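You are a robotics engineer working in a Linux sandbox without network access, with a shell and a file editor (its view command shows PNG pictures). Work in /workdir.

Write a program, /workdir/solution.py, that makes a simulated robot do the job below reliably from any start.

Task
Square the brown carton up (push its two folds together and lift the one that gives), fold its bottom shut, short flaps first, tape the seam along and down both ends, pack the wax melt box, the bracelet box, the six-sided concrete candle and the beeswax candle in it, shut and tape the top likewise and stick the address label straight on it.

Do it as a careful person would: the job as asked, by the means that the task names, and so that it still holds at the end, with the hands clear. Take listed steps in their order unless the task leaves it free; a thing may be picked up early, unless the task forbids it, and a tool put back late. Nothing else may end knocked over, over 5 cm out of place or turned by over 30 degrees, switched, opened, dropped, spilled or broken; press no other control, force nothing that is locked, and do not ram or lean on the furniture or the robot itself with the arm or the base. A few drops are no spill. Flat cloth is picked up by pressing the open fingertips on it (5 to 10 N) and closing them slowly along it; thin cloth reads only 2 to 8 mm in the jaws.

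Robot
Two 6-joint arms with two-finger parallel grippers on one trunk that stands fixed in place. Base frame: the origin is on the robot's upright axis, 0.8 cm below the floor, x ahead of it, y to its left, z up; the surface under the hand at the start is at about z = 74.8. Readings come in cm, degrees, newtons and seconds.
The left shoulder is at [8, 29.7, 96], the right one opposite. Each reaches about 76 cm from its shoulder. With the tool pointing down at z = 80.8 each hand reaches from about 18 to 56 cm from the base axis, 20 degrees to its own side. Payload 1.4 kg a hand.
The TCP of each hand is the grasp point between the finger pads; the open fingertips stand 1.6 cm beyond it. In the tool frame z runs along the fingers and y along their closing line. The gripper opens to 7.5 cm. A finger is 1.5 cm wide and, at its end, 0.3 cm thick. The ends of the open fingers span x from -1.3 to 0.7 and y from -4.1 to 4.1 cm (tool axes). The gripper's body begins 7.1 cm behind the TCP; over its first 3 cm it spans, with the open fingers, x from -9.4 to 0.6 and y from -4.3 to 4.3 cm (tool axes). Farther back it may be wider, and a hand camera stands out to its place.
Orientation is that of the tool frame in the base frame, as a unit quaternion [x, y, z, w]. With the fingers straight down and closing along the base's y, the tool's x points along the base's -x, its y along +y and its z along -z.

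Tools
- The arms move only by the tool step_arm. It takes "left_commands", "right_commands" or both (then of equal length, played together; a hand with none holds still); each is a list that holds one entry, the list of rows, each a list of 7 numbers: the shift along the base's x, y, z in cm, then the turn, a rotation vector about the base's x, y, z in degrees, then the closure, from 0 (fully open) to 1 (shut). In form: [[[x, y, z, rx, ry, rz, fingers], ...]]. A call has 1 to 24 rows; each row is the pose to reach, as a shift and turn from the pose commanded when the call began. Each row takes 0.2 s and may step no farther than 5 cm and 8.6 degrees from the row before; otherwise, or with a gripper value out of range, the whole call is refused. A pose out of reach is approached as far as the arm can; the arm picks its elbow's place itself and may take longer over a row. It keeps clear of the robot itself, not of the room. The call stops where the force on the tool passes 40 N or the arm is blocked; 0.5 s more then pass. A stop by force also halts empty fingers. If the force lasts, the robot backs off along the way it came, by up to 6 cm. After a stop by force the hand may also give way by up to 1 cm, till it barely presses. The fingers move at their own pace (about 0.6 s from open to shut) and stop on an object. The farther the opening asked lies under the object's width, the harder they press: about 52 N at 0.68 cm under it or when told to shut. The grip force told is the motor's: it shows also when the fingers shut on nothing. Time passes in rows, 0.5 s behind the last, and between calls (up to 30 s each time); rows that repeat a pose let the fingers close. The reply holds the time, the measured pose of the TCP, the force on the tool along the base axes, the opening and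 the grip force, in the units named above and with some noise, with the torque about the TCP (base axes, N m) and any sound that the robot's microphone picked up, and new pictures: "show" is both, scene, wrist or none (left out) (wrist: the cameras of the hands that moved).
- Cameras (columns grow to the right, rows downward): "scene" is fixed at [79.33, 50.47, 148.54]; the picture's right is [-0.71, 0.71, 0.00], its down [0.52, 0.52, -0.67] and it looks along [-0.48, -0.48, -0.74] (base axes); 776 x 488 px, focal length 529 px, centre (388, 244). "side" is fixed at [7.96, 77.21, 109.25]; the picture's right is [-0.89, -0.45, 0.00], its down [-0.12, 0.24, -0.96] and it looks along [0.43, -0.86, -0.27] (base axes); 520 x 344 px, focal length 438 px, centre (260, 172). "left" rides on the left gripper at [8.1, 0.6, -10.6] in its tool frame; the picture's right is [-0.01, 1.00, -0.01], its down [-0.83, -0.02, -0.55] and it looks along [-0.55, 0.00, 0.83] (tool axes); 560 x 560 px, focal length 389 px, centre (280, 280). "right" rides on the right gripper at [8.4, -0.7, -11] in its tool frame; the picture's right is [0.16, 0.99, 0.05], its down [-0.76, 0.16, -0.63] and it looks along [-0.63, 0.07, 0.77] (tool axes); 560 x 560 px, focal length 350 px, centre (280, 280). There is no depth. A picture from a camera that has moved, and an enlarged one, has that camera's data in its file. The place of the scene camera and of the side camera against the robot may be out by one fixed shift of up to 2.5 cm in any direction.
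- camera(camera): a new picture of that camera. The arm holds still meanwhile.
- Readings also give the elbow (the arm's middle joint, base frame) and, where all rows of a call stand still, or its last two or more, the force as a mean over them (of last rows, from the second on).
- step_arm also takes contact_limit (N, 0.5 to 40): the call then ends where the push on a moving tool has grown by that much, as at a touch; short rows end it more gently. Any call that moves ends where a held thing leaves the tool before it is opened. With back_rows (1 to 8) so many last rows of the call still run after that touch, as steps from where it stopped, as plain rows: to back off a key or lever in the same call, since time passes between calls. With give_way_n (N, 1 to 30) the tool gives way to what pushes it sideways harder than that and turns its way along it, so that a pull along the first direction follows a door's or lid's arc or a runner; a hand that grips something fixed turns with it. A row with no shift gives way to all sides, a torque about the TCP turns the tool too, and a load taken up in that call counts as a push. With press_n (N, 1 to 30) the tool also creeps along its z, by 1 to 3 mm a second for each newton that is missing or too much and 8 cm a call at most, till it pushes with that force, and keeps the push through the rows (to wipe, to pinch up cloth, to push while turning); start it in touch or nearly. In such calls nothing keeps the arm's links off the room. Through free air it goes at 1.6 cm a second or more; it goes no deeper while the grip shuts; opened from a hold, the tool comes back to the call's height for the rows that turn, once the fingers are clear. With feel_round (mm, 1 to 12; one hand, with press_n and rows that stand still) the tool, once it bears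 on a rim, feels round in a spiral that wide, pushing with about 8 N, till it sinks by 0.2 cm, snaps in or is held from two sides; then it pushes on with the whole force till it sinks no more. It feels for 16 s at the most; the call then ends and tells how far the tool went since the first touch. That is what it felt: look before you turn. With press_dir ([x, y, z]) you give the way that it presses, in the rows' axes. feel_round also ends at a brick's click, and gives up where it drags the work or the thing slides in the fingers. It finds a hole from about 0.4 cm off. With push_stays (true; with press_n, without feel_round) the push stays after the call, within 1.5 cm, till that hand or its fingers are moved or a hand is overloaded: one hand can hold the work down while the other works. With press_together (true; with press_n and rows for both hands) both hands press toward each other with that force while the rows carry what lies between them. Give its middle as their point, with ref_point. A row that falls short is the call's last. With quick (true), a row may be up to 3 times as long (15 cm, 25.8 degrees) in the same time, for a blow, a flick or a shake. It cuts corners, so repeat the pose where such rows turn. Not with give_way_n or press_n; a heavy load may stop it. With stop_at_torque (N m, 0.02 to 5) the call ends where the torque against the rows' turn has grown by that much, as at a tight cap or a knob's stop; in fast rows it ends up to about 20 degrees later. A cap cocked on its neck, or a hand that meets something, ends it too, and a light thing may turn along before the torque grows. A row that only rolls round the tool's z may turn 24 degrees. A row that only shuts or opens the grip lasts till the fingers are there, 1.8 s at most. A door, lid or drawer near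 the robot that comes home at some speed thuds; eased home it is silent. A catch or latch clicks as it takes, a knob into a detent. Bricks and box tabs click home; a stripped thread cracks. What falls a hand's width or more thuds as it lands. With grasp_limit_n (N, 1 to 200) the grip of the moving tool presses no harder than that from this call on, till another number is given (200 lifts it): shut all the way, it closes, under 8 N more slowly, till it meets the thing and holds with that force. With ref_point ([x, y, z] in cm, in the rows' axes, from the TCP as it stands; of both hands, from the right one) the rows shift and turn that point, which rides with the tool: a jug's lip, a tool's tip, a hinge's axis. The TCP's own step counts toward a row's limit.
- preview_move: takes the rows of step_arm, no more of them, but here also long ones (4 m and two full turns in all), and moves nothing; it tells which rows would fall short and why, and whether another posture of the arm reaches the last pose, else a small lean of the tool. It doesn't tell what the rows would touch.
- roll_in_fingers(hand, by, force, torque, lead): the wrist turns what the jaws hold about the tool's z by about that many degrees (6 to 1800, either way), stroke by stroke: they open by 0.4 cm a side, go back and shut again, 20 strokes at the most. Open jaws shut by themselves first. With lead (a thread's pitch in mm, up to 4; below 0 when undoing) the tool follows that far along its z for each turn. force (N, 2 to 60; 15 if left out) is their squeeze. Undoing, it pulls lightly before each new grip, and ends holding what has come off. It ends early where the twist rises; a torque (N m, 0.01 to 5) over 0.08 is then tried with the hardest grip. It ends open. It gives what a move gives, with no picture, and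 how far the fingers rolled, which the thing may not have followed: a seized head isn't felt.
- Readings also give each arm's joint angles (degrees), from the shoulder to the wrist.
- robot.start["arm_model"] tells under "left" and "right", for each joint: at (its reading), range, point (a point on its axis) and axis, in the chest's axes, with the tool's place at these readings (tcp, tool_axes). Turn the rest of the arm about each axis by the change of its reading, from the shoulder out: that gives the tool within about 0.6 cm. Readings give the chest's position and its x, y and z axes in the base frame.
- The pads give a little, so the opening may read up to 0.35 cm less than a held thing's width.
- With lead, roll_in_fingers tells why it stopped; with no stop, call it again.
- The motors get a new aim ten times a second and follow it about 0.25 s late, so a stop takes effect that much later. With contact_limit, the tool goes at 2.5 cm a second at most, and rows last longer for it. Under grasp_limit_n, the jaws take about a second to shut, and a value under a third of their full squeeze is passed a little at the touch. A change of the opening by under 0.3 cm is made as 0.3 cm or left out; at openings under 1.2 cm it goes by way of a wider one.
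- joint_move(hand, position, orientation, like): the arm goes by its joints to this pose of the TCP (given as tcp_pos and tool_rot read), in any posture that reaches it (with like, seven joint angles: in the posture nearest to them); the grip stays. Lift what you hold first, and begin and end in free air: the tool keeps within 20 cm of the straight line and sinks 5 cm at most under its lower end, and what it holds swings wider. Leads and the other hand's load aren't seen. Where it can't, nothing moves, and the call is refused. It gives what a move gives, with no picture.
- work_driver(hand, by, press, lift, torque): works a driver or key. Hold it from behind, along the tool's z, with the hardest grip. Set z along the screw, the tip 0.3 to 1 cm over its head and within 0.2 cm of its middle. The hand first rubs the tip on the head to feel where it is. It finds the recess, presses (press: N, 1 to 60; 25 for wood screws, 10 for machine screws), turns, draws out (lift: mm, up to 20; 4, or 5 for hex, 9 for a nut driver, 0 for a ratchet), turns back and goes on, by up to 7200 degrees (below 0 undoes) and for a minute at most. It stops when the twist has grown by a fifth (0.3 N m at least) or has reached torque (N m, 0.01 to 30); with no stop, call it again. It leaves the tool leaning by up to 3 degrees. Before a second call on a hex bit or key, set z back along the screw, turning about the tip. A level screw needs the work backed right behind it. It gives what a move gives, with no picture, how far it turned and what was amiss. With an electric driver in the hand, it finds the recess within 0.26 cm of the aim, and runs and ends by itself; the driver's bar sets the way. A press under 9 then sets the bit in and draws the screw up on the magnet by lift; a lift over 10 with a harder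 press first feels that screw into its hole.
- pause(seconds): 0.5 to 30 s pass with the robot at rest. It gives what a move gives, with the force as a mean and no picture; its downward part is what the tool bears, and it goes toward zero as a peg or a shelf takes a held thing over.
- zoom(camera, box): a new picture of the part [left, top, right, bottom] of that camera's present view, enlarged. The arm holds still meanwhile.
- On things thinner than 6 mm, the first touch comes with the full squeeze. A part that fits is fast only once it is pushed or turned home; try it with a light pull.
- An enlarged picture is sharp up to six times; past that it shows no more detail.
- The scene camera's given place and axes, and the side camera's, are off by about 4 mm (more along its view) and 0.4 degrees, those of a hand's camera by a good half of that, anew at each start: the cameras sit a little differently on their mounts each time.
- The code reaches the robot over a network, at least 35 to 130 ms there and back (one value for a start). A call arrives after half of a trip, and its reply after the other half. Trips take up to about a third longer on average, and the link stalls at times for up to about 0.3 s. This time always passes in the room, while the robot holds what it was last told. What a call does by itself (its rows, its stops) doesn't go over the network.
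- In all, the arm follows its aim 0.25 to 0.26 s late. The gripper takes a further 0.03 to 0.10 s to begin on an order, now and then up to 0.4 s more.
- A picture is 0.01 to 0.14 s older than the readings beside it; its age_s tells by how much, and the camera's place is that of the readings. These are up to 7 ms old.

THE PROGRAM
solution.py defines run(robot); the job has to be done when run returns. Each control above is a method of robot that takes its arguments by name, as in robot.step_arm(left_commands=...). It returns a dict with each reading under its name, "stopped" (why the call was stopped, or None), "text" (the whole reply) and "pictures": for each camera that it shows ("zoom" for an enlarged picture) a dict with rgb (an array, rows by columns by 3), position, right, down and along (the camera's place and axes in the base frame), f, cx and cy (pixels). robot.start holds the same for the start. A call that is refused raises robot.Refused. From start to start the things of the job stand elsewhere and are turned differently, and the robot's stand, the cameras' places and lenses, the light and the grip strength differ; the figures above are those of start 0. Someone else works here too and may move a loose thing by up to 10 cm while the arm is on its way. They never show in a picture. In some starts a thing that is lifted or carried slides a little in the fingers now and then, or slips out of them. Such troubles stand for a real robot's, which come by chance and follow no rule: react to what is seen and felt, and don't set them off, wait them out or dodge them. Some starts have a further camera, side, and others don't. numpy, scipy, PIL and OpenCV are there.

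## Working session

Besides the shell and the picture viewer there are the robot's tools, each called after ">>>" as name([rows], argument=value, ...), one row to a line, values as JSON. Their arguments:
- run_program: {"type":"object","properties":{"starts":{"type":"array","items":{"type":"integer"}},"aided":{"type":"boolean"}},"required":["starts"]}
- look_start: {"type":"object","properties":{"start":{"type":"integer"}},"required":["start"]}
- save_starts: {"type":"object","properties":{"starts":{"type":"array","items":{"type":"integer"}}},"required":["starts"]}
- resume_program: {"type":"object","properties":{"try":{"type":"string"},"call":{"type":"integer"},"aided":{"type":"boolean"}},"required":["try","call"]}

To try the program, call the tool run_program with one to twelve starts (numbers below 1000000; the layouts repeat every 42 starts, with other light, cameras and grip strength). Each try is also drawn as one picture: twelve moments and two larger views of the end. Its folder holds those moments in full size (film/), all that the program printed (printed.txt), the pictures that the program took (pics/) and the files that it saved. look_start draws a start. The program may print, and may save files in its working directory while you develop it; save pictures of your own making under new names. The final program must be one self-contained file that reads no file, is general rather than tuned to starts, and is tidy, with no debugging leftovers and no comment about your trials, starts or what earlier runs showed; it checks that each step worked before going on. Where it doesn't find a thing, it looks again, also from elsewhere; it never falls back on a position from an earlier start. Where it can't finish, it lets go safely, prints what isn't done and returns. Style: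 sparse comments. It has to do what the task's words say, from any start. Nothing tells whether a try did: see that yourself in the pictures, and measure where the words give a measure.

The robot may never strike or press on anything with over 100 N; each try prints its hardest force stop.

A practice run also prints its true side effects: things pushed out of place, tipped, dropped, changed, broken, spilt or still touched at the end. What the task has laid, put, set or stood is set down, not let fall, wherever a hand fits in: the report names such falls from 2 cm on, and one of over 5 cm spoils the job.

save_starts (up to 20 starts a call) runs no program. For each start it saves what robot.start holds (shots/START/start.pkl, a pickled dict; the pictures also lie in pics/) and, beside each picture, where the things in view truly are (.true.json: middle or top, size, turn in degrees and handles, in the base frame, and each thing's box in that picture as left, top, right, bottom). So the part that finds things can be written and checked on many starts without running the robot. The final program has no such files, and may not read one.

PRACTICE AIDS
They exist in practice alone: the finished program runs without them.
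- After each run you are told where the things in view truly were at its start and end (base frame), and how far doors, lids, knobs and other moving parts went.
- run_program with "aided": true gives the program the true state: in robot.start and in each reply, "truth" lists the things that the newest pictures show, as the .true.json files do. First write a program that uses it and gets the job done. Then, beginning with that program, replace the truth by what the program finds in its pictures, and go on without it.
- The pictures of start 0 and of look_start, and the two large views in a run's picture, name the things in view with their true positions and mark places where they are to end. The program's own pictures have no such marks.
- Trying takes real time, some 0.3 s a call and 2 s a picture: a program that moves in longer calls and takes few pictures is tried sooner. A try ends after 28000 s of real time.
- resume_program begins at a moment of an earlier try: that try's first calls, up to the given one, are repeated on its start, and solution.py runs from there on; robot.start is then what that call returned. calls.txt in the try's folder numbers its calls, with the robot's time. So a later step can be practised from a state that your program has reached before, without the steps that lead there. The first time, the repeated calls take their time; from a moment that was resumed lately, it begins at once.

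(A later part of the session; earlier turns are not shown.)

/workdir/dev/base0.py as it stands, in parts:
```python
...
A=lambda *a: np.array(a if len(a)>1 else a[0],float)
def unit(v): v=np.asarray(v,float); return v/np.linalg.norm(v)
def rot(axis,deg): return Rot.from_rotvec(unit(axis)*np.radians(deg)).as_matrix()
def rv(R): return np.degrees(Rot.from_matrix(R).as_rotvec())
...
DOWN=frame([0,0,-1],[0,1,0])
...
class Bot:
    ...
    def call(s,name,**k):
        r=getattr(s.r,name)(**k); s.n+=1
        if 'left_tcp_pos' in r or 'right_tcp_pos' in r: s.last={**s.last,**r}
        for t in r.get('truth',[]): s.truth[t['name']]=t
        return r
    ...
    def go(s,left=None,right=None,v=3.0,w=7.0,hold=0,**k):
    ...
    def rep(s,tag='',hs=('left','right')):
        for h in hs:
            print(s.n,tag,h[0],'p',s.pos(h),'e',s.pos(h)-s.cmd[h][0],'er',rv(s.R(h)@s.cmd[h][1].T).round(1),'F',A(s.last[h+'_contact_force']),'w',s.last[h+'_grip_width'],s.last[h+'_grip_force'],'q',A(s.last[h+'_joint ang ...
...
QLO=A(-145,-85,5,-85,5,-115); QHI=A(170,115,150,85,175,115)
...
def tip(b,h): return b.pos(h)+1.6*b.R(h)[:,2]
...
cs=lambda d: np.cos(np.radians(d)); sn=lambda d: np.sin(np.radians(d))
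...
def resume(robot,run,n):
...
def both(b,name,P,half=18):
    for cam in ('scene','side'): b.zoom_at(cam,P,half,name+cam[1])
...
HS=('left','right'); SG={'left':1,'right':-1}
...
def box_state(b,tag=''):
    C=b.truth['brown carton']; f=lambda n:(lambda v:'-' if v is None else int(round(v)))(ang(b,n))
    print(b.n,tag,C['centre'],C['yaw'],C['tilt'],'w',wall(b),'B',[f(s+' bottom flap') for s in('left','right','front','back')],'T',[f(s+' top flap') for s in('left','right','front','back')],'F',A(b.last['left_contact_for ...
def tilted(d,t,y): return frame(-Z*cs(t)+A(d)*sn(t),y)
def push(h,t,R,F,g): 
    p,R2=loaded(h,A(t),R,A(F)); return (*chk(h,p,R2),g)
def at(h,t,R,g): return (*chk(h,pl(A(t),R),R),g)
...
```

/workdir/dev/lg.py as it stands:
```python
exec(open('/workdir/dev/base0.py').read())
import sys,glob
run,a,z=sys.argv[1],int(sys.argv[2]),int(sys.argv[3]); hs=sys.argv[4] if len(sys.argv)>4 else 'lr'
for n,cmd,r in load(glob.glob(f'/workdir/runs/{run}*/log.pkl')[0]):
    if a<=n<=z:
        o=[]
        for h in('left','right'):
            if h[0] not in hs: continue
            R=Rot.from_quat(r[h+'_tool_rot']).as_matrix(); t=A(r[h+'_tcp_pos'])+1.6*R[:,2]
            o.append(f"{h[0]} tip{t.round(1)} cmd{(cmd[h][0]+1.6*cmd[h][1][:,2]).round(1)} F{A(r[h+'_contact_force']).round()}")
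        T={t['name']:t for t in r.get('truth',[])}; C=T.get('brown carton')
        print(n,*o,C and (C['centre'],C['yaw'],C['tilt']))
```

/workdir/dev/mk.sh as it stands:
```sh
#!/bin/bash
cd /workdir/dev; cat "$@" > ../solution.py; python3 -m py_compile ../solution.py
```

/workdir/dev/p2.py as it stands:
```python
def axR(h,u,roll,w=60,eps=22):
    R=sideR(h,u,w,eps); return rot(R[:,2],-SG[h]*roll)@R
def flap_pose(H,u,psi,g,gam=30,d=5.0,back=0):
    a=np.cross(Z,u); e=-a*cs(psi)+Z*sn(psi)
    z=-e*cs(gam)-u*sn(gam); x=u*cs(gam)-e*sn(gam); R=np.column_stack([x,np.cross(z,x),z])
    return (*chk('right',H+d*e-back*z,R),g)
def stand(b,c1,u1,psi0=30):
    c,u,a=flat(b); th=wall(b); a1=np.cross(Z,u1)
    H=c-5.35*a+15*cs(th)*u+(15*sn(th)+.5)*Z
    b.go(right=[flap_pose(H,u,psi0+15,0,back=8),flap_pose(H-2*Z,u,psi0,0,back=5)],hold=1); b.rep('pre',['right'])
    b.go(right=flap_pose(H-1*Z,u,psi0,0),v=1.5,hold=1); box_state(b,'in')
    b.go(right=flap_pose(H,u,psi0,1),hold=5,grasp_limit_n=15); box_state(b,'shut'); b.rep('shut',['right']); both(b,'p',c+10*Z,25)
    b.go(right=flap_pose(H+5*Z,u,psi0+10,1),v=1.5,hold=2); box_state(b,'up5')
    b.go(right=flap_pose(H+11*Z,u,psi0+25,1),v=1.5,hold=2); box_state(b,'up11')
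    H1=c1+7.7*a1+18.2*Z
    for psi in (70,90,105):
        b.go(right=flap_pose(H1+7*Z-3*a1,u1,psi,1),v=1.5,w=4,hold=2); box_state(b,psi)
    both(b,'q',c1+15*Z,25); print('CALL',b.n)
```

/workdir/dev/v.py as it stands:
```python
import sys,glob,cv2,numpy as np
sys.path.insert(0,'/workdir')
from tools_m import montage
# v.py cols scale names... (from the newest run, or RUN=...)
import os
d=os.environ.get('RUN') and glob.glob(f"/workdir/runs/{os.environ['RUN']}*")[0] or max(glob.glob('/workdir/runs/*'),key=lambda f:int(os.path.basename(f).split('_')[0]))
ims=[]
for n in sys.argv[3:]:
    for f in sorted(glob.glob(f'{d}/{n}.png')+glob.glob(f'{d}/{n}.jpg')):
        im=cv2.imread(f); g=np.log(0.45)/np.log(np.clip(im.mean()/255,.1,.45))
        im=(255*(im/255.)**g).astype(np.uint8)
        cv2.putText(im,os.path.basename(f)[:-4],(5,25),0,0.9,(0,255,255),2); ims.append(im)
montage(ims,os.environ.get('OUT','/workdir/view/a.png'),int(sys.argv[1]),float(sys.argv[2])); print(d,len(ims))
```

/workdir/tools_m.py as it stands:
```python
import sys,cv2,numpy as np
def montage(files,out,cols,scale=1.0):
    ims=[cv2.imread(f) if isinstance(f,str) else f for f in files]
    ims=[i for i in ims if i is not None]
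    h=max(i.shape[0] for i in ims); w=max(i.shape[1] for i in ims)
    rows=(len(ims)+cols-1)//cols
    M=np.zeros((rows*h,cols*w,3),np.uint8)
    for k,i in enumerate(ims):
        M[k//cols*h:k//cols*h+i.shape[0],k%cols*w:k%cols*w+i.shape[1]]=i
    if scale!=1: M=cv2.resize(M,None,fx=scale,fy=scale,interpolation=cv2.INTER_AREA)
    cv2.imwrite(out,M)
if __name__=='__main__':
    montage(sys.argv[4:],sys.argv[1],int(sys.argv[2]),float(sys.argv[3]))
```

View /workdir/view/a.png

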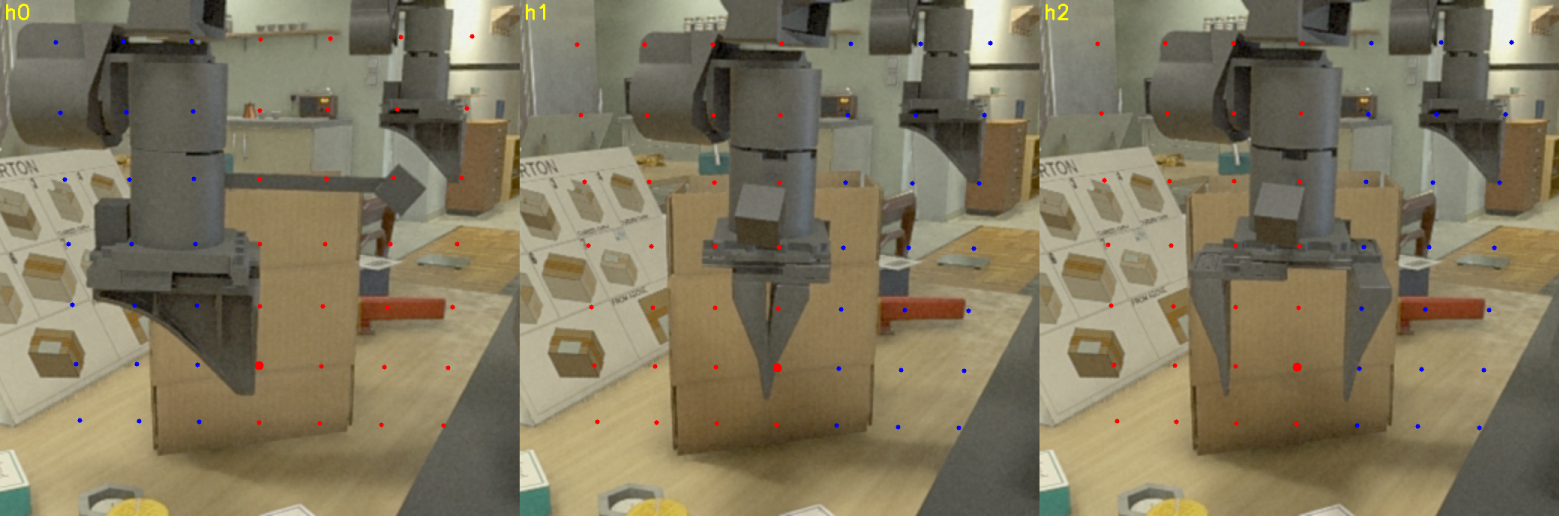

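```bash
cd /workdir; cat > dev/geo.py <<'E'
def ikv(h,p,R):
    sg=SG[h]; x,y,z=R[...,0],R[...,1],R[...,2]; dot=lambda a,b:(a*b).sum(-1)
    W=p-4.4*x-16.63*z-A(6,30*sg,96)
    hd=np.arctan2(W[...,1],W[...,0]); o=0*hd
    e=np.stack([np.cos(hd),np.sin(hd),o],-1); n=np.stack([-np.sin(hd),np.cos(hd),o],-1)
    phi=(np.arctan2(dot(z,e),z[...,2])+np.pi/4)%(2*np.pi)-np.pi/4
    up=np.cross(np.sin(phi)[...,None]*e+np.cos(phi)[...,None]*Z,n)
    r,hh=dot(W,e)-2-7.4*np.sin(phi),W[...,2]-7.4*np.cos(phi)
    D=np.hypot(r,hh); L1,L2=26.4,np.hypot(24.5,6)
    bend=np.arccos(np.clip((D*D-L1*L1-L2*L2)/(2*L1*L2),-1,1))
    q2=np.arctan2(r,hh)-np.arctan2(L2*np.sin(bend),L1+L2*np.cos(bend)); q3=bend+np.arctan2(6,24.5)
    q=np.degrees(np.stack([-sg*hd,q2,q3,phi-q2-q3,np.pi/2+sg*np.arcsin(np.clip(dot(z,n),-1,1)),-sg*np.arctan2(dot(y,up),-dot(x,up))],-1))
    return q,np.minimum(np.minimum(q-QLO,QHI-q).min(-1),np.degrees(bend)-15-10*np.maximum(0,D-L1-L2))
def hand_balls(g):
    o=3.75*(1-g); B=[]
    for s in (-1,1):
        for z,x0,t in ((0,-2.5,.9),(-1.9,-4,1.5),(-3,-5.4,2),(-4.2,-7,2.3),(-5.1,-9.4,2.3)):
            B+=[(x,s*(o+t*k),z,0) for x in np.linspace(x0,.5,2+int(-x0/3)) for k in ((0,1) if o else (1,))]
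    B+=[(x,y,-6.7,1.5) for x in (-8.4,-4.6,-.9) for y in np.linspace(-1,1,3)*max(2.6,o+1.2)]
    B+=[(-4.4,0,z,2.9) for z in (-10,-13,-16,-19)]+[(x,0,-12,.6) for x in (0,2,4,6)]+[(8.4,0,-11.5,1.9)]
    return A(B)
def balls(h,p,R,g):
    B=hand_balls(g); P=p[...,None,:]+np.einsum('...ij,kj->...ki',R,B[:,:3])
    q=np.radians(ikv(h,p,R)[0]); hd=-SG[h]*q[...,0]; e=np.stack([np.cos(hd),np.sin(hd),0*hd],-1)
    d=lambda a:np.sin(a)[...,None]*e+np.cos(a)[...,None]*Z
    W=p-4.4*R[...,0]-16.63*R[...,2]; phi=q[...,1:4].sum(-1)
    J4=W-7.4*d(phi); E=A(6,30*SG[h],96)+2*e+26.4*d(q[...,1])
    L=[W+7*d(phi-np.pi/2)]+[J4+(E-J4)*f for f in (0,.25,.5,.75)]
    return np.concatenate([P,np.stack(L,-2)],-2),np.r_[B[:,3],4.2,4.5,4,4,4]
def slab_dist(P,r,slabs):
    d=np.full(P.shape[:-1],99.)
    for c,R,half in slabs:
        q=np.abs((P-c)@R)-half
        d=np.minimum(d,np.linalg.norm(np.maximum(q,0),axis=-1)+np.minimum(q.max(-1),0))
    return (d-r).min(-1)
def carton_slabs(c,u,rim,ang):
    # c: foot centre; ang: left,right,front,back flap angles (None leaves one out)
    a=np.cross(Z,u); S=[(c-5*Z,np.eye(3),A(200,200,5))]
    for n,off,w,f in zip((u,-u,a,-a),(10.5,10.5,7.5,7.5),(7.5,7.5,10.5,10.5),ang):
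        t=np.cross(Z,n); S.append((c-n*off+Z*rim/2,np.column_stack([n,t,Z]),A(.2,w,rim/2)))
        if f is not None:
            e=n*sn(f)+Z*cs(f); S.append((c-n*off+Z*rim+3.75*e,np.column_stack([np.cross(t,e),t,e]),A(.2,w,3.75)))
    return S
def tool_grid(tmax=75,dt=7.5,dr=15):
    L=[]
    for t in np.arange(0,tmax+1,dt):
        for hd in np.linspace(0,360,max(1,int(360*sn(t)/dt)),endpoint=False):
            M=rot(A(sn(hd),-cs(hd),0),t)
            L+=[M@rot(Z,r)@DOWN for r in range(-180,180,dr)]
    return A(L)
def describe(R):
    z=R[:,2]; t=np.degrees(np.arccos(-z[2])); hd=np.degrees(np.arctan2(z[1],z[0])) if t>.1 else 0
    r=rv(rot(A(sn(hd),-cs(hd),0),t).T@R@DOWN.T)[2]; return round(t),round(hd),round(r)
def thr(t,hd,r): return rot(A(sn(hd),-cs(hd),0),t)@rot(Z,r)@DOWN
E
cat > dev/t3.py <<'E'
for f in ('base0','geo'): exec(open(f'/workdir/dev/{f}.py').read())
import sys
G=tool_grid(); print(len(G))
def fold_opts(h,c,u,rim,k,phis,others,shift=0,rho=5.5):
    a=np.cross(Z,u); n=(u,-u,a,-a)[k]; H=c-n*(10.5,10.5,7.5,7.5)[k]+Z*rim+shift*np.cross(Z,n)
    m=np.full(len(G),99.); cl=m.copy()
    for f in phis:
        t=H+rho*(n*sn(f)+Z*cs(f))+.9*(Z*sn(f)-n*cs(f)); p=t-1.6*G[...,2]+.4*G[...,0]
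        m=np.minimum(m,ikv(h,p,G)[1]); an=list(others); an[k]=f; ok=m>5
        cl[ok]=np.minimum(cl[ok],slab_dist(*balls(h,p[ok],G[ok],1),carton_slabs(c,u,rim,[None if i==k else x for i,x in enumerate(an)])))
        own=slab_dist(*balls(h,p[ok],G[ok],1),[(H+3.75*(n*sn(f)+Z*cs(f))-2*(Z*sn(f)-n*cs(f)),np.column_stack([Z*sn(f)-n*cs(f),np.cross(Z,n),n*sn(f)+Z*cs(f)]),A(2.2,7.5 if k<2 else 10.5,3.75))])
        cl[ok]=np.minimum(cl[ok],own+2)
    s=np.where(m>5,np.minimum(m/6,cl),-9); i=s.argmax(); return round(s[i],1),describe(G[i])
for cx,hd in ((40,43),(45,45),(45,90),(40,90),(45,70)):
    c=A(cx,1,74.8); u=-A(cs(hd),sn(hd),0); print(cx,hd)
    for h,k,o in (('left',0,[0]*4),('right',1,[0]*4),('left',2,[85,85,None,None]),('right',3,[85,85,None,None])):
        print('  ',h,k,[fold_opts(h,c,u,18,k,ph,o) for ph in ((0,30,60),(60,100,140),(0,45,90,140))])
E
time python3 dev/t3.py | sed 's/np.float64//g'
```

```text
6984
40 43
   left 0 [((2.4), (38, -74, -60)), ((2.0), (23, 20, -135)), ((1.3), (15, -60, -120))]
   right 1 [((3.0), (45, 11, -30)), ((2.1), (15, 60, 45)), ((2.0), (15, 60, 45))]
   left 2 [((3.2), (60, -79, -105)), ((0.8), (15, -60, -45)), ((0.8), (15, -60, -45))]
   right 3 [((3.2), (60, 97, 75)), ((0.6), (23, 0, 45)), ((0.6), (23, 0, 45))]
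45 45
   left 0 [((2.3), (30, -63, -75)), ((1.9), (23, 20, -135)), ((1.2), (15, -30, -135))]
   right 1 [((3.1), (53, 19, -30)), ((2.1), (15, 60, 45)), ((2.0), (15, 30, 45))]
   left 2 [((3.4), (60, -70, -105)), ((0.7), (23, -40, -45)), ((0.7), (23, -40, -45))]
   right 3 [((2.9), (60, 88, 75)), ((0.4), (23, 40, 45)), ((0.3), (30, 16, 30))]
45 90
   left 0 [((3.4), (60, -70, 0)), ((2.0), (15, -60, -90)), ((1.8), (15, -60, -90))]
   right 1 [((3.4), (60, 70, 0)), ((1.9), (15, 60, 90)), ((1.7), (15, 30, 60))]
   left 2 [((3.4), (60, -18, -60)), ((0.9), (23, 0, 0)), ((0.9), (23, 0, 0))]
   right 3 [((1.8), (53, 95, 135)), ((0.8), (30, 0, 0)), ((0.5), (38, 0, -15))]
40 90
   left 0 [((3.4), (60, -70, 0)), ((2.0), (15, -60, -90)), ((1.9), (15, -60, -90))]
   right 1 [((3.4), (60, 70, 0)), ((2.0), (15, 60, 90)), ((1.9), (15, 60, 90))]
   left 2 [((3.4), (60, -18, -60)), ((1.0), (15, 0, 0)), ((1.0), (15, 0, 0))]
   right 3 [((2.0), (45, 98, 120)), ((0.9), (23, 0, 0)), ((0.8), (30, 0, 0))]
45 70
   left 0 [((3.2), (60, -88, 15)), ((1.6), (15, -60, -105)), ((1.5), (15, -30, -90))]
   right 1 [((3.4), (68, 74, 75)), ((2.0), (15, 30, 60)), ((1.9), (15, 30, 60))]
   left 2 [((3.4), (53, -28, -105)), ((0.9), (23, -20, -15)), ((0.9), (23, -20, -15))]
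   right 3 [((2.3), (60, 88, 105)), ((0.6), (30, -16, -30)), ((0.3), (38, 0, 45))]
real	0m14.032s
user	0m12.600s
sys	0m1.575s
```

```bash
cd /workdir; cat > dev/e12.py <<'E'
def run(robot):
    b=resume(robot,'027',52); b.zt=74.8
    n0=A(cs(24),sn(24),0); N={'left':-n0,'right':n0}; H={'left':A(47.8,9,92.7),'right':A(32.1,-5.5,92.7)}
    R={'left':thr(24,-50,-125),'right':thr(20,40,25)}
    T=lambda h,f,rho=5.3:H[h]+rho*(N[h]*sn(f)+Z*cs(f))+.9*(Z*sn(f)-N[h]*cs(f))+.4*R[h][:,0]
    b.go(**{h:[at(h,T(h,-30)+Z*6,thr(35,-SG[h]*35,-SG[h]*35),1),at(h,T(h,-25),R[h],1)] for h in HS},hold=2); b.rep()
    off={h:A(0,0,0) for h in HS}
    def step(f,log=True):
        b.go(**{h:at(h,T(h,f)+off[h],R[h],1) for h in HS},v=.7,hold=2)
        for h in HS: off[h]=np.clip(off[h]+.7*(T(h,f)-tip(b,h)),-3,3)
        if log: box_state(b,f'{f} {off["left"].round(1)} {off["right"].round(1)}')
    def free():
        b.go(**{h:at(h,T(h,-15),R[h],1) for h in HS},v=1,hold=3); box_state(b,'free')
        for h in HS: off[h]*=0
    for f in range(0,91,15): step(f,f%30==0)
    both(b,'a',A(40,2,92),22)
    for f in (60,30): step(f,0)
    free()
    for f in range(15,136,15): step(f,f>=90)
    both(b,'b',A(40,2,92),22)
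    for f in (105,75,45): step(f,0)
    free()
    for f in range(30,136,15): step(f,f>=135)
    b.call('pause',seconds=10); box_state(b,'10s')
    for f in (105,75,45): step(f,0)
    free(); b.call('pause',seconds=20); box_state(b,'20s'); both(b,'c',A(40,2,92),22)
E
dev/mk.sh base0.py geo.py p1.py p2.py e12.py
```

```text
(no output)
```

>>> resume_program(try="027_start0", call=52, aided=true)

```text
start 0: the program ran to its end; ended at 186 s after 45 calls; force stops 0; side effects: none; picture: runs/028_start0/film.png
truly, at the start (base frame, cm): brown carton middle [42.5, 2.2, 75.0], turned -105.0 degrees; wax melt box middle [27.2, 27.2, 76.1], turned -126.0 degrees; brown carton inside top [37.9, 3.4, 82.6], turned -105.0 degrees; bracelet box middle [52.2, 29.0, 76.2], turned 141.0 degrees; six-sided concrete candle middle [38.9, 31.5, 77.0], turned 159.0 degrees; beeswax candle middle [33.1, 36.9, 78.6], turned -90.0 degrees; address label middle [43.3, -48.4, 82.3], turned -105.0 degrees; brown carton back bottom flap middle [29.7, -9.9, 75.9], turned to 0.0 degrees (shut 90.0, open 0.0); brown carton right bottom flap middle [29.3, -12.9, 75.2], turned to -0.0 degrees (shut 90.0, open 0.0); brown carton back wall middle [38.6, -12.3, 75.9], turned to 178.0 degrees (shut 90.0, open 0.0); brown carton front bottom flap middle [33.7, 4.5, 75.0], turned to 0.0 degrees (shut 90.0, open 0.0); brown carton left bottom flap middle [34.8, 7.4, 75.6], turned to 0.0 degrees (shut 90.0, open 0.0); brown carton left wall middle [43.3, 5.1, 75.6], turned to 2.0 degrees (shut 90.0, open 0.0); brown carton back top flap middle [47.4, -14.7, 75.9], turned to 0.0 degrees (shut 90.0, open 0.0); brown carton front top flap middle [51.3, -0.2, 75.0], turned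 to 0.0 degrees (shut 90.0, open 0.0); brown carton left top flap middle [51.7, 2.8, 75.6], turned to 0.0 degrees (shut 90.0, open 0.0)
truly, at the end (base frame, cm): brown carton middle [37.9, 10.9, 87.7], turned -119.0 degrees; wax melt box middle [27.2, 27.2, 76.1], turned -126.0 degrees; bracelet box middle [52.6, 30.0, 76.2], turned 141.0 degrees; six-sided concrete candle middle [38.9, 31.5, 77.0], turned 159.0 degrees; beeswax candle middle [33.1, 36.9, 78.6], turned -91.0 degrees; address label middle [43.3, -48.4, 82.3], turned -105.0 degrees; brown carton left bottom flap middle [48.4, 14.3, 96.0], turned to 27.8 degrees (shut 90.0, open 0.0); brown carton back bottom flap middle [50.5, 2.0, 96.8], turned to -1.4 degrees (shut 90.0, open 0.0); brown carton front bottom flap middle [37.9, 11.0, 96.8], turned to -1.5 degrees (shut 90.0, open 0.0); brown carton right bottom flap middle [39.8, -1.6, 96.1], turned to 22.6 degrees (shut 90.0, open 0.0); brown carton left wall middle [49.5, 15.8, 87.7], turned to 83.7 degrees (shut 90.0, open 0.0); brown carton back wall middle [50.5, 2.0, 87.7], turned to 96.3 degrees (shut 90.0, open 0.0); brown carton right wall middle [39.0, -2.8, 87.7], turned to 83.7 degrees (shut 90.0, open 0.0); brown carton left top flap middle [49.4, 15.7, 78.9], turned to 1.2 degrees (shut 90.0, open 0.0); brown carton right top flap middle [38.9, -2.8, 78.9], turned to -0.2 degrees (shut 90.0, open 0.0); brown carton back top flap middle [50.4, 2.0, 78.5], turned to 1.0 degrees (shut 90.0, open 0.0)
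truly, parts that move: brown carton back bottom flap turns from 90 (shut) to 0 (open) degrees: 0 at the start, -3.9 to 8.9 on the way, -1.4 at the end; brown carton right bottom flap turns from 90 (shut) to 0 (open) degrees: -0 at the start, -0.4 to 43.2 on the way, 22.6 at the end; brown carton back wall turns from 90 (shut) to 0 (open) degrees: 178 at the start, 95.4 to 178 on the way, 96.3 at the end; brown carton front bottom flap turns from 90 (shut) to 0 (open) degrees: 0 at the start, -8.5 to 0 on the way, -1.5 at the end; brown carton left bottom flap turns from 90 (shut) to 0 (open) degrees: 0 at the start, 0 to 59.3 on the way, 27.8 at the end; brown carton left wall turns from 90 (shut) to 0 (open) degrees: 2 at the start, 2 to 84.6 on the way, 83.7 at the end; brown carton back top flap turns from 90 (shut) to 0 (open) degrees: 0 at the start, -1.2 to 8.1 on the way, 1 at the end; brown carton front top flap turns from 90 (shut) to 0 (open) degrees: 0 at the start, 0 to 0.5 on the way, 0.5 at the end
5.  13.]
STOPPED stopped in row 2 (left hand): the arm was blocked (hand on the other arm); the commanded pose is now the measured one
74 120 [-3. -3. -3.] [ 3.   3.  -2.6] [34.5, 7.1, 87.7] -122.0 90 w 83.8 B [57, 40, -5, -2] T [1, 0, '-', 1] F [ 0.  3. -0.] [-6. -6. -1.]
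75 !! right hand out of reach, approached as far as the arm can row 2 (row 2: the arm would meet the other arm; short by 0.5 cm and 1.0 degrees)
STOPPED None
75 135 [-3. -3. -3.] [ 3.  3. -3.] [34.6, 7.0, 87.7] -122.0 90 w 84.2 B [57, 42, -5, -2] T [1, 0, '-', 1] F [-1.  7.  5.] [4. 1. 8.]
78 !! right hand out of reach, approached as far as the arm can row 2 (row 2: the arm would meet the other arm; short by 0.5 cm and 1.0 degrees)
STOPPED stopped in row 2 (left hand): the arm was blocked (hand on the other arm); the commanded pose is now the measured one
STOPPED stopped in row 4 (right hand): the arm was blocked (forearm on the other arm); the commanded pose is now the measured one
81 free [36.3, 9.4, 87.7] -116.0 90 w 84.1 B [34, 23, -2, -2] T [1, 0, 0, 1] F [-5.  4.  3.] [-3. -9. -5.]
86 !! left hand out of reach, approached as far as the arm can row 1 (row 1: the arm would meet the other arm; short by 0.4 cm and 0.0 degrees)
STOPPED None
STOPPED stopped in row 2 (left hand): the arm was blocked (hand on the other arm); the commanded pose is now the measured one
88 !! left hand out of reach, approached as far as the arm can row 2 (row 2: the arm would meet the other arm; short by 0.3 cm and 0.0 degrees)
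STOPPED None
STOPPED stopped in row 2 (left hand): the arm was blocked (hand on the other arm); the commanded pose is now the measured one
89 135 [-2. -3. -3.] [ 3.   1.5 -3. ] [36.3, 9.4, 87.7] -116.0 90 w 84.1 B [34, 23, -2, -2] T [1, 0, 0, 1] F [-2.  3. -3.] [-1. -2. -1.]
90 10s [36.3, 9.4, 87.7] -116.0 90 w 84.1 B [34, 23, -2, -2] T [1, 0, 0, 1] F [-3.  3. -3.] [-1. -1. -0.]
STOPPED stopped in row 3 (left hand): the arm was blocked (hand on the other arm); the commanded pose is now the measured one
92 !! left hand out of reach, approached as far as the arm can row 1 (row 1: the arm would meet the other arm; short by 0.6 cm and 1.0 degrees)
STOPPED None
STOPPED stopped in row 1 (left hand): the arm was blocked (hand on the other arm); the commanded pose is now the measured one
94 free [37.9, 10.9, 87.7] -119.0 90 w 83.7 B [28, 23, -2, -1] T [1, 0, 0, 1] F [ 3. -2.  2.] [5. 3. 2.]
95 20s [37.9, 10.9, 87.7] -119.0 90 w 83.7 B [28, 23, -2, -1] T [1, 0, 0, 1] F [ 3. -1.  1.] [5. 4. 2.]
```

```bash
cd /workdir; python3 dev/v.py 3 0.6 '?c' '?i'
```

```text
/workdir/runs/028_start0 6
```

View /workdir/view/a.png

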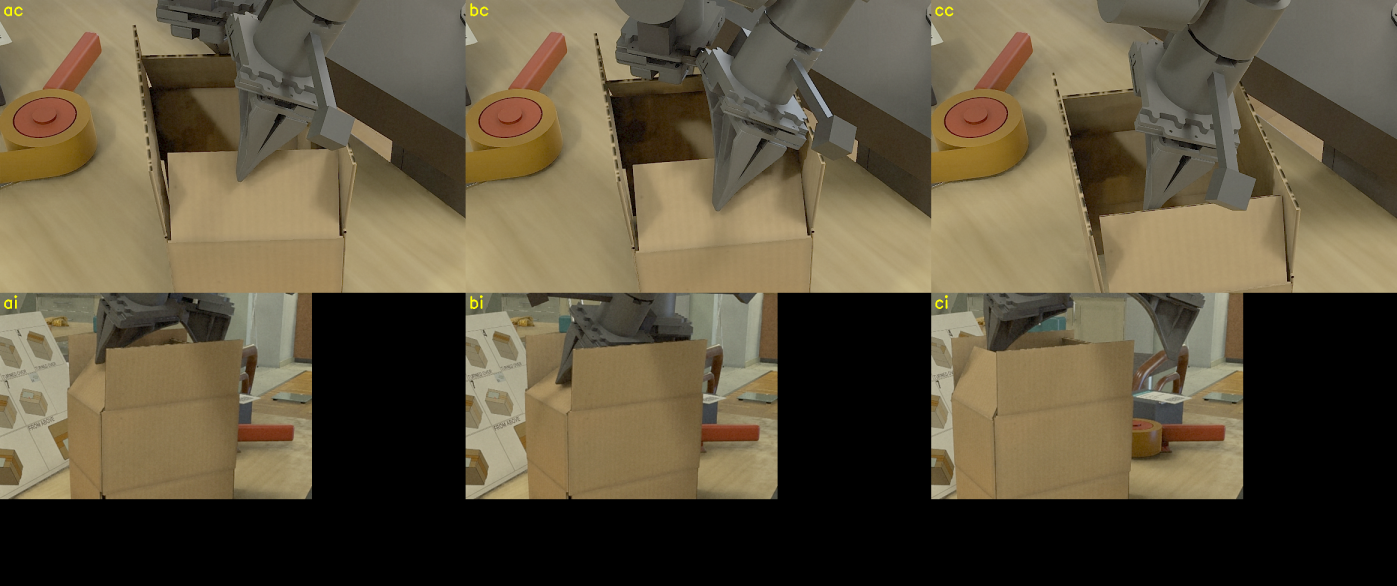

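```bash
cd /workdir; head -22 runs/028_start0/printed.txt | cut -c1-200; python3 dev/lg.py 028 53 61
```

```text
54  l p [50.69 11.   98.58] e [ 0.28 -0.06  0.04] er [-0.6 -0.2  0.4] F [ 7.5 -2.3  4.5] w 0.0 39.9 q [ 25.  26.  75.  57.  80. -98.]
54  r p [28.8  -7.35 98.49] e [ 0.26 -0.1  -0.  ] er [ 0.  -0.8  0.8] F [-4.3 -3.3 -2.5] w 0.0 26.5 q [ 43.   1. 103.  56.  91.  17.]
55 0 [-0.4 -0.1  0.1] [0.2 0.4 0.1] [35.9, 8.3, 87.9] -135.0 90 w 71.6 B [5, 6, 0, 0] T [1, 0, '-', 1] F [ 9. -3.  1.] [-6. -4. -4.]
57 30 [-0.6 -0.7  0.1] [1.1 1.2 0.3] [34.2, 7.5, 87.7] -130.0 90 w 79.5 B [21, 22, -2, -2] T [1, 0, '-', 1] F [ 9. -1.  2.] [-8. -6. -4.]
STOPPED stopped in row 3 (left hand): the arm was blocked (hand on something outside); the commanded pose is now the measured one
59 60 [-1.9 -1.3 -1. ] [ 2.9  2.6 -0.3] [34.4, 7.1, 87.7] -124.0 90 w 80.8 B [34, 25, -3, -2] T [1, 0, '-', 1] F [-6.  6. -3.] [4. 4. 4.]
STOPPED stopped in row 4 (left hand): the arm was blocked (hand on something outside); the commanded pose is now the measured one
61 !! left hand out of reach, approached as far as the arm can row 2 (row 2: the arm would meet the other arm; short by 0.3 cm and 0.0 degrees)
STOPPED None
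61 90 [-3.  -2.3 -3. ] [ 3.  3. -3.] [34.5, 7.0, 87.7] -124.0 90 w 81.0 B [40, 30, -4, -2] T [1, 0, '-', 1] F [ 5. -1.  6.] [-0. -1.  6.]
STOPPED stopped in row 2 (left hand): the arm was blocked (hand on something outside); the commanded pose is now the measured one
STOPPED stopped in row 3 (left hand): the arm was blocked (hand on something outside); the commanded pose is now the measured one
66 free [35.2, 7.3, 87.7] -127.0 90 w 82.3 B [20, 14, -2, -2] T [1, 0, '-', 1] F [-7.  4. -3.] [ 3.  2. -1.]
72 90 [-3.  -2.  -1.9] [3.  3.  0.1] [34.7, 7.4, 87.7] -123.0 90 w 81.7 B [54, 38, -8, -4] T [1, 0, '-', 1] F [16. 13.  8.] [-21. -19.   5.]
73 !! left hand out of reach, approached as far as the arm can row 2 (row 2: the arm would meet the other arm; short by 0.4 cm and 0.0 degrees)
STOPPED None
73 105 [-3. -3. -3.] [ 3.   3.  -0.8] [34.7, 7.4, 87.7] -123.0 90 w 81.8 B [56, 40, -8, -4] T [1, 0, '-', 1] F [13. 17. 11.] [-12. -15.  13.]
STOPPED stopped in row 2 (left hand): the arm was blocked (hand on the other arm); the commanded pose is now the measured one
74 120 [-3. -3. -3.] [ 3.   3.  -2.6] [34.5, 7.1, 87.7] -122.0 90 w 83.8 B [57, 40, -5, -2] T [1, 0, '-', 1] F [ 0.  3. -0.] [-6. -6. -1.]
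75 !! right hand out of reach, approached as far as the arm can row 2 (row 2: the arm would meet the other arm; short by 0.5 cm and 1.0 degrees)
STOPPED None
75 135 [-3. -3. -3.] [ 3.  3. -3.] [34.6, 7.0, 87.7] -122.0 90 w 84.2 B [57, 42, -5, -2] T [1, 0, '-', 1] F [-1.  7.  5.] [4. 1. 8.]
53 l tip[50.9 10.6 97.2] cmd[50.8 10.6 97.5] F[ 8. -3.  2.] r tip[29.2 -7.  97.4] cmd[28.9 -6.9 97.4] F[-4. -2. -3.] ([36.8, 8.8, 87.7], -137.0, 90)
54 l tip[51.1 10.5 97.1] cmd[50.8 10.6 97.1] F[ 8. -2.  4.] r tip[29.2 -7.  97. ] cmd[29.  -6.9 97. ] F[-4. -3. -2.] ([36.8, 8.8, 87.7], -137.0, 90)
55 l tip[49.4  9.8 97.8] cmd[48.9  9.7 98. ] F[ 9. -3.  1.] r tip[30.7 -6.5 97.7] cmd[30.9 -6.  97.9] F[-6. -4. -4.] ([35.9, 8.3, 87.9], -135.0, 90)
56 l tip[47.6  9.8 97.9] cmd[47.2  9.  98.1] F[ 9. -1.  2.] r tip[31.5 -6.2 97.8] cmd[32.4 -5.1 98. ] F[-7. -6. -4.] ([34.5, 7.9, 88.0], -132.0, 90)
57 l tip[46.6  8.8 97.8] cmd[45.9  8.  97.9] F[ 9. -1.  2.] r tip[32.9 -5.4 97.5] cmd[34.2 -4.  97.8] F[-8. -6. -4.] ([34.2, 7.5, 87.7], -130.0, 90)
58 l tip[45.6  8.1 97.3] cmd[44.6  7.3 97.1] F[10.  1.  3.] r tip[33.8 -5.1 97. ] cmd[35.7 -3.2 97.3] F[-10.  -7.  -1.] ([34.4, 7.3, 87.7], -127.0, 90)
59 l tip[45.7  8.3 97.3] cmd[43.4  6.9 96. ] F[-6.  6. -3.] r tip[33.8 -5.3 96.8] cmd[37.2 -2.3 96.3] F[4. 4. 4.] ([34.4, 7.1, 87.7], -124.0, 90)
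60 l tip[45.7  8.1 97.2] cmd[41.7  6.1 93.9] F[-5.  4. -1.] r tip[33.8 -5.2 96.4] cmd[39.1 -1.1 94.6] F[5. 3. 5.] ([34.4, 7.1, 87.7], -124.0, 90)
61 l tip[45.5  7.8 96.9] cmd[40.2  5.3 90.9] F[ 5. -1.  6.] r tip[33.8 -5.1 95.9] cmd[39.6 -0.5 92.1] F[-0. -1.  6.] ([34.5, 7.0, 87.7], -124.0, 90)
```

```bash
cd /workdir; grep -v '^ ' runs/022_start0/printed.txt | cut -c1-170 | sed -n 3,12p; python3 dev/lg.py 022 29 33; echo; tail -12 runs/012_start14/printed.txt | cut -c1-200; tail -8 runs/012_start14/calls.txt
```

```text
29 gave 25 [45.0, 8.9, 75.6] -89.0 2 w 2.0 B [0, 0, 0, 0] T [0, '-', 0, 0] F [-4. 19. -0.] [  8. -18.  -1.]
31 arc [44.5, 10.1, 75.0] -88.0 0 w 85.1 B [0, 0, 0, 0] T [0, '-', 0, 0] F [ 2. 10.  4.] [-10.  -6.   3.]
IK!  right [36. 68. 28. 68. 70. 39.] -1
32 arc [44.6, 9.2, 76.1] -89.0 6 w 135.0 B [0, 0, 0, 0] T [4, '-', 0, -1] F [-2.  7. 15.] [  3. -10.  16.]
33 arc [44.6, 9.1, 76.0] -89.0 6 w 106.3 B [0, 0, 0, 0] T [1, '-', 0, -1] F [ 1.  6. 14.] [11.  5.  1.]
34 off [44.9, 8.9, 76.0] -87.0 5 w 76.1 B [0, 0, 0, 0] T [1, '-', 0, -1] F [-2.  2. 15.] [-1.  0. -3.]
35 free [44.9, 9.0, 75.0] -87.0 0 w 74.5 B [0, 0, 0, 0] T [1, '-', 0, -1] F [-6. -4.  2.] [9. 3. 0.]
CALL 35
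w0 24 -0.6009632096710362
38 near [44.7, 10.5, 75.0] -87.0 0 w 78.9 B [0, 0, 0, 0] T [1, 0, 0, -1] F [1. 2. 1.] [-2. -2.  4.]
29 l tip[44.9 18.7 75.3] cmd[44.6 13.9 78.6] F[-4. 19. -0.] r tip[ 45.2 -15.7  77.3] cmd[ 45.  -10.6  80.4] F[  8. -18.  -1.] ([45.0, 8.9, 75.6], -89.0, 2)
30 l tip[44.9 20.4 74.6] cmd[45.  18.8 75.1] F[ 3. 10.  3.] r tip[44.7 -1.6 90.4] cmd[45.1 -1.1 89.9] F[-10.  -6.   3.] ([44.5, 10.1, 75.0], -88.0, 0)
31 l tip[44.9 20.4 74.6] cmd[45.  18.8 75.1] F[ 2. 10.  4.] r tip[44.7 -1.5 90.4] cmd[45.1 -1.1 89.9] F[-10.  -6.   3.] ([44.5, 10.1, 75.0], -88.0, 0)
32 l tip[45.4 19.3 76.4] cmd[44.9 19.1 75.2] F[-2.  7. 15.] r tip[44.9  8.2 86.9] cmd[45.1  9.2 85.6] F[  3. -10.  16.] ([44.6, 9.2, 76.1], -89.0, 6)
33 l tip[45.4 19.1 76.4] cmd[45.  19.2 75. ] F[ 1.  6. 14.] r tip[45.   0.9 89.2] cmd[45.1  1.3 89.7] F[11.  5.  1.] ([44.6, 9.1, 76.0], -89.0, 6)

STOPPED stopped in row 6 (right hand): the force on the tool passed its limit at 51 N (the readings are from after the stop); the commanded pose is now the measured one
(170, 4) 135.0 [34.7, 5.2, 74.8] 0 [-1.9  5.9  8.5] [2.4, -0.5, 3.5]
STOPPED stopped in row 6 (right hand): the force on the tool passed its limit at 54 N (the readings are from after the stop); the commanded pose is now the measured one
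(175, 4) 135.0 [34.5, 7.2, 74.8] 0 [-2.   5.9  6.3] [2.8, 1.7, 5.0]
64 s1 t=160.3 C[34.5, 7.2, 74.8] y-91.0 t0 bbfk=0 btfk=-0 bwk=45 fbf=0 ftf=0 lw=135 rbf=0 rtf=0 rw=135
(105, 0) 90.8 [34.6, 8.3, 74.8] 0 [ 0.2 -7.  14.8] [3.3, 1.1, -1.4]
(95, 0) 90.8 [34.6, 8.3, 74.8] 0 [ 0.4 -9.7 15.2] [6.9, 1.4, -0.1]
(85, 0) 90.8 [34.6, 8.3, 74.8] 0 [  0.4 -12.3  15.2] [7.1, 1.4, -0.2]
(75, 0) 90.8 [34.6, 8.3, 74.8] 0 [  0.6 -14.9  14.9] [0.3, 0.6, 0.3]
(65, 0) 90.8 [34.6, 8.3, 74.8] 0 [  0.8 -17.4  14.1] [-0.6, 1.5, 1.8]
73 s2 t=171.3 C[34.6, 8.3, 74.8] y-90.0 t0 bbfk=0 btfk=-0 bwk=89 lbf=-0 ltf=1 lw=91 rtf=0 rw=91
0 90.8 [34.6, 8.3, 74.8] 0 [  0.8 -17.4  14.1] [0.0, 0.9, 2.2]
67 164.3 s step_arm
68 165.8 s step_arm
69 167.2 s step_arm
70 168.6 s step_arm
71 170.0 s step_arm
72 171.3 s step_arm
73 171.4 s zoom
74 202.0 s pause
```

```bash
cd /workdir; cat > dev/e12.py <<'E'
def run(robot):
    b=resume(robot,'022',32); b.zt=74.8
    c,u=A(45,8.9,74.8),-Y; RR=tilted(-u,25,-u)
    arc=lambda th,F=3:(lambda d:push('right',c+u*10.5+15*d+.2*Z,RR,-unit(21*u+15*d)*F,1))(u*cs(th)+Z*sn(th))
    for T in (0,0,5,20):
        if T: b.call('pause',seconds=T)
        box_state(b,f'held {T}')
        b.go(right=[arc(t) for t in (120,105,90,75,65)],v=1,hold=2); box_state(b,'free')
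        b.call('pause',seconds=5); box_state(b,'later')
        if T<20: b.go(right=[arc(t) for t in (75,90,105,120,134)],v=1,hold=2)
    b.call('pause',seconds=30); box_state(b,'later')
E
dev/mk.sh base0.py geo.py p1.py p2.py e12.py
```

```text
(no output)
```

>>> resume_program(try="022_start0", call=32, aided=true)

```text
start 0: the program ran to its end; ended at 169 s after 14 calls; force stops 0; side effects: parcel bracelet is still touched; picture: runs/029_start0/film.png
truly, at the start (base frame, cm): brown carton middle [42.5, 2.2, 75.0], turned -105.0 degrees; wax melt box middle [27.2, 27.2, 76.1], turned -126.0 degrees; brown carton inside top [37.9, 3.4, 82.6], turned -105.0 degrees; bracelet box middle [52.2, 29.0, 76.2], turned 141.0 degrees; six-sided concrete candle middle [38.9, 31.5, 77.0], turned 159.0 degrees; beeswax candle middle [33.1, 36.9, 78.6], turned -90.0 degrees; address label middle [43.3, -48.4, 82.3], turned -105.0 degrees; brown carton back bottom flap middle [29.7, -9.9, 75.9], turned to 0.0 degrees (shut 90.0, open 0.0); brown carton right bottom flap middle [29.3, -12.9, 75.2], turned to -0.0 degrees (shut 90.0, open 0.0); brown carton back wall middle [38.6, -12.3, 75.9], turned to 178.0 degrees (shut 90.0, open 0.0); brown carton front bottom flap middle [33.7, 4.5, 75.0], turned to 0.0 degrees (shut 90.0, open 0.0); brown carton left bottom flap middle [34.8, 7.4, 75.6], turned to 0.0 degrees (shut 90.0, open 0.0); brown carton left wall middle [43.3, 5.1, 75.6], turned to 2.0 degrees (shut 90.0, open 0.0); brown carton back top flap middle [47.4, -14.7, 75.9], turned to 0.0 degrees (shut 90.0, open 0.0); brown carton front top flap middle [51.3, -0.2, 75.0], turned to 0.0 degrees (shut 90.0, open 0.0); brown carton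 left top flap middle [51.7, 2.8, 75.6], turned to 0.0 degrees (shut 90.0, open 0.0)
truly, at the end (base frame, cm): brown carton middle [45.0, 7.7, 75.0], turned -88.0 degrees; wax melt box middle [27.2, 27.2, 76.1], turned -126.0 degrees; brown carton inside top [40.3, 7.5, 82.6], turned -88.0 degrees; bracelet box middle [52.7, 28.0, 76.2], turned 143.0 degrees; six-sided concrete candle middle [38.9, 31.5, 77.0], turned 159.0 degrees; beeswax candle middle [33.1, 36.9, 78.6], turned -90.0 degrees; address label middle [43.3, -48.4, 82.3], turned -105.0 degrees; brown carton left wall middle [44.7, 18.7, 82.6], turned to 92.3 degrees (shut 90.0, open 0.0); brown carton right wall middle [45.3, -2.7, 82.7], turned to 92.3 degrees (shut 90.0, open 0.0); brown carton left top flap middle [53.5, 18.8, 82.6], turned to 1.2 degrees (shut 90.0, open 0.0); brown carton left bottom flap middle [36.0, 18.4, 82.6], turned to 0.0 degrees (shut 90.0, open 0.0); brown carton right bottom flap middle [36.6, -2.9, 82.6], turned to -0.0 degrees (shut 90.0, open 0.0); brown carton right top flap middle [54.0, -2.5, 82.6], turned to -0.0 degrees (shut 90.0, open 0.0); brown carton front top flap middle [54.2, 7.9, 75.0], turned to 0.0 degrees (shut 90.0, open 0.0); brown carton front bottom flap middle [35.9, 7.4, 75.0], turned to 1.2 degrees (shut 90.0, open 0.0); brown carton back wall middle [45.0, 8.3, 90.3], turned to 87.7 degrees (shut 90.0, open 0.0)
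truly, parts that move: brown carton back bottom flap turns from 90 (shut) to 0 (open) degrees: 0 at the start, 0 to 0 on the way, 0 at the end; brown carton right bottom flap turns from 90 (shut) to 0 (open) degrees: -0 at the start, -0 to -0 on the way, -0 at the end; brown carton back wall turns from 90 (shut) to 0 (open) degrees: 178 at the start, 45 to 178 on the way, 87.7 at the end; brown carton front bottom flap turns from 90 (shut) to 0 (open) degrees: 0 at the start, 0 to 1.7 on the way, 1.2 at the end; brown carton left bottom flap turns from 90 (shut) to 0 (open) degrees: 0 at the start, 0 to 0 on the way, 0 at the end; brown carton left wall turns from 90 (shut) to 0 (open) degrees: 2 at the start, 2 to 135 on the way, 92.3 at the end; brown carton back top flap turns from 90 (shut) to 0 (open) degrees: 0 at the start, -2 to 0 on the way, -1.2 at the end; brown carton front top flap turns from 90 (shut) to 0 (open) degrees: 0 at the start, 0 to 0 on the way, 0 at the end
32 held 0 [44.6, 9.2, 76.1] -89.0 6 w 135.0 B [0, 0, 0, 0] T [4, '-', 0, -1] F [-2.  7. 14.] [  3. -10.  16.]
33 free [44.5, 9.0, 76.0] -89.0 5 w 75.8 B [0, 0, 0, 0] T [1, '-', 0, -1] F [-3.  4. 14.] [ 5.  3. -1.]
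34 later [44.5, 8.8, 76.0] -89.0 6 w 75.7 B [0, 0, 0, 0] T [1, '-', 0, -1] F [-1.  2. 14.] [ 5.  2. -1.]
IK!  right [36. 68. 28. 68. 70. 39.] -1
35 held 0 [44.9, 8.7, 76.2] -88.0 6 w 135.0 B [0, 0, 1, 0] T [5, '-', 0, -2] F [-0.  4. 11.] [ -2. -14.  18.]
36 free [44.8, 8.6, 76.0] -88.0 6 w 82.0 B [0, 0, 1, 0] T [1, '-', 0, -1] F [-1.  2. 13.] [ 3.  2. -2.]
37 later [44.8, 8.6, 76.0] -88.0 6 w 82.0 B [0, 0, 1, 0] T [1, '-', 0, -1] F [-0.  1. 13.] [ 4.  1. -2.]
IK!  right [36. 68. 28. 68. 70. 39.] -1
39 held 5 [45.0, 8.7, 76.2] -87.0 6 w 135.0 B [0, 0, 1, 0] T [5, '-', 0, -2] F [-0.  4. 12.] [ -2. -14.  18.]
40 free [44.9, 8.6, 76.0] -88.0 6 w 86.6 B [0, 0, 1, 0] T [1, '-', 0, -1] F [-0.  3. 13.] [ 9.  3. -0.]
41 later [44.9, 8.5, 76.0] -88.0 6 w 86.6 B [0, 0, 1, 0] T [1, '-', 0, -1] F [ 0.  2. 12.] [9. 2. 1.]
IK!  right [36. 68. 28. 68. 70. 39.] -1
43 held 20 [45.3, 8.7, 76.1] -87.0 6 w 135.0 B [0, 0, 2, 0] T [4, '-', 0, -2] F [-1.  6. 12.] [ -3. -12.  18.]
44 free [45.0, 7.7, 75.0] -88.0 0 w 92.3 B [0, 0, 1, 0] T [1, '-', 0, -1] F [ 1.  4. 12.] [10.  3. -0.]
45 later [45.0, 7.7, 75.0] -88.0 0 w 92.3 B [0, 0, 1, 0] T [1, '-', 0, -1] F [ 1.  1. 12.] [10.  3.  0.]
46 later [45.0, 7.7, 75.0] -88.0 0 w 92.3 B [0, 0, 1, 0] T [1, '-', 0, -1] F [ 0.  1. 11.] [10.  4. -0.]
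```

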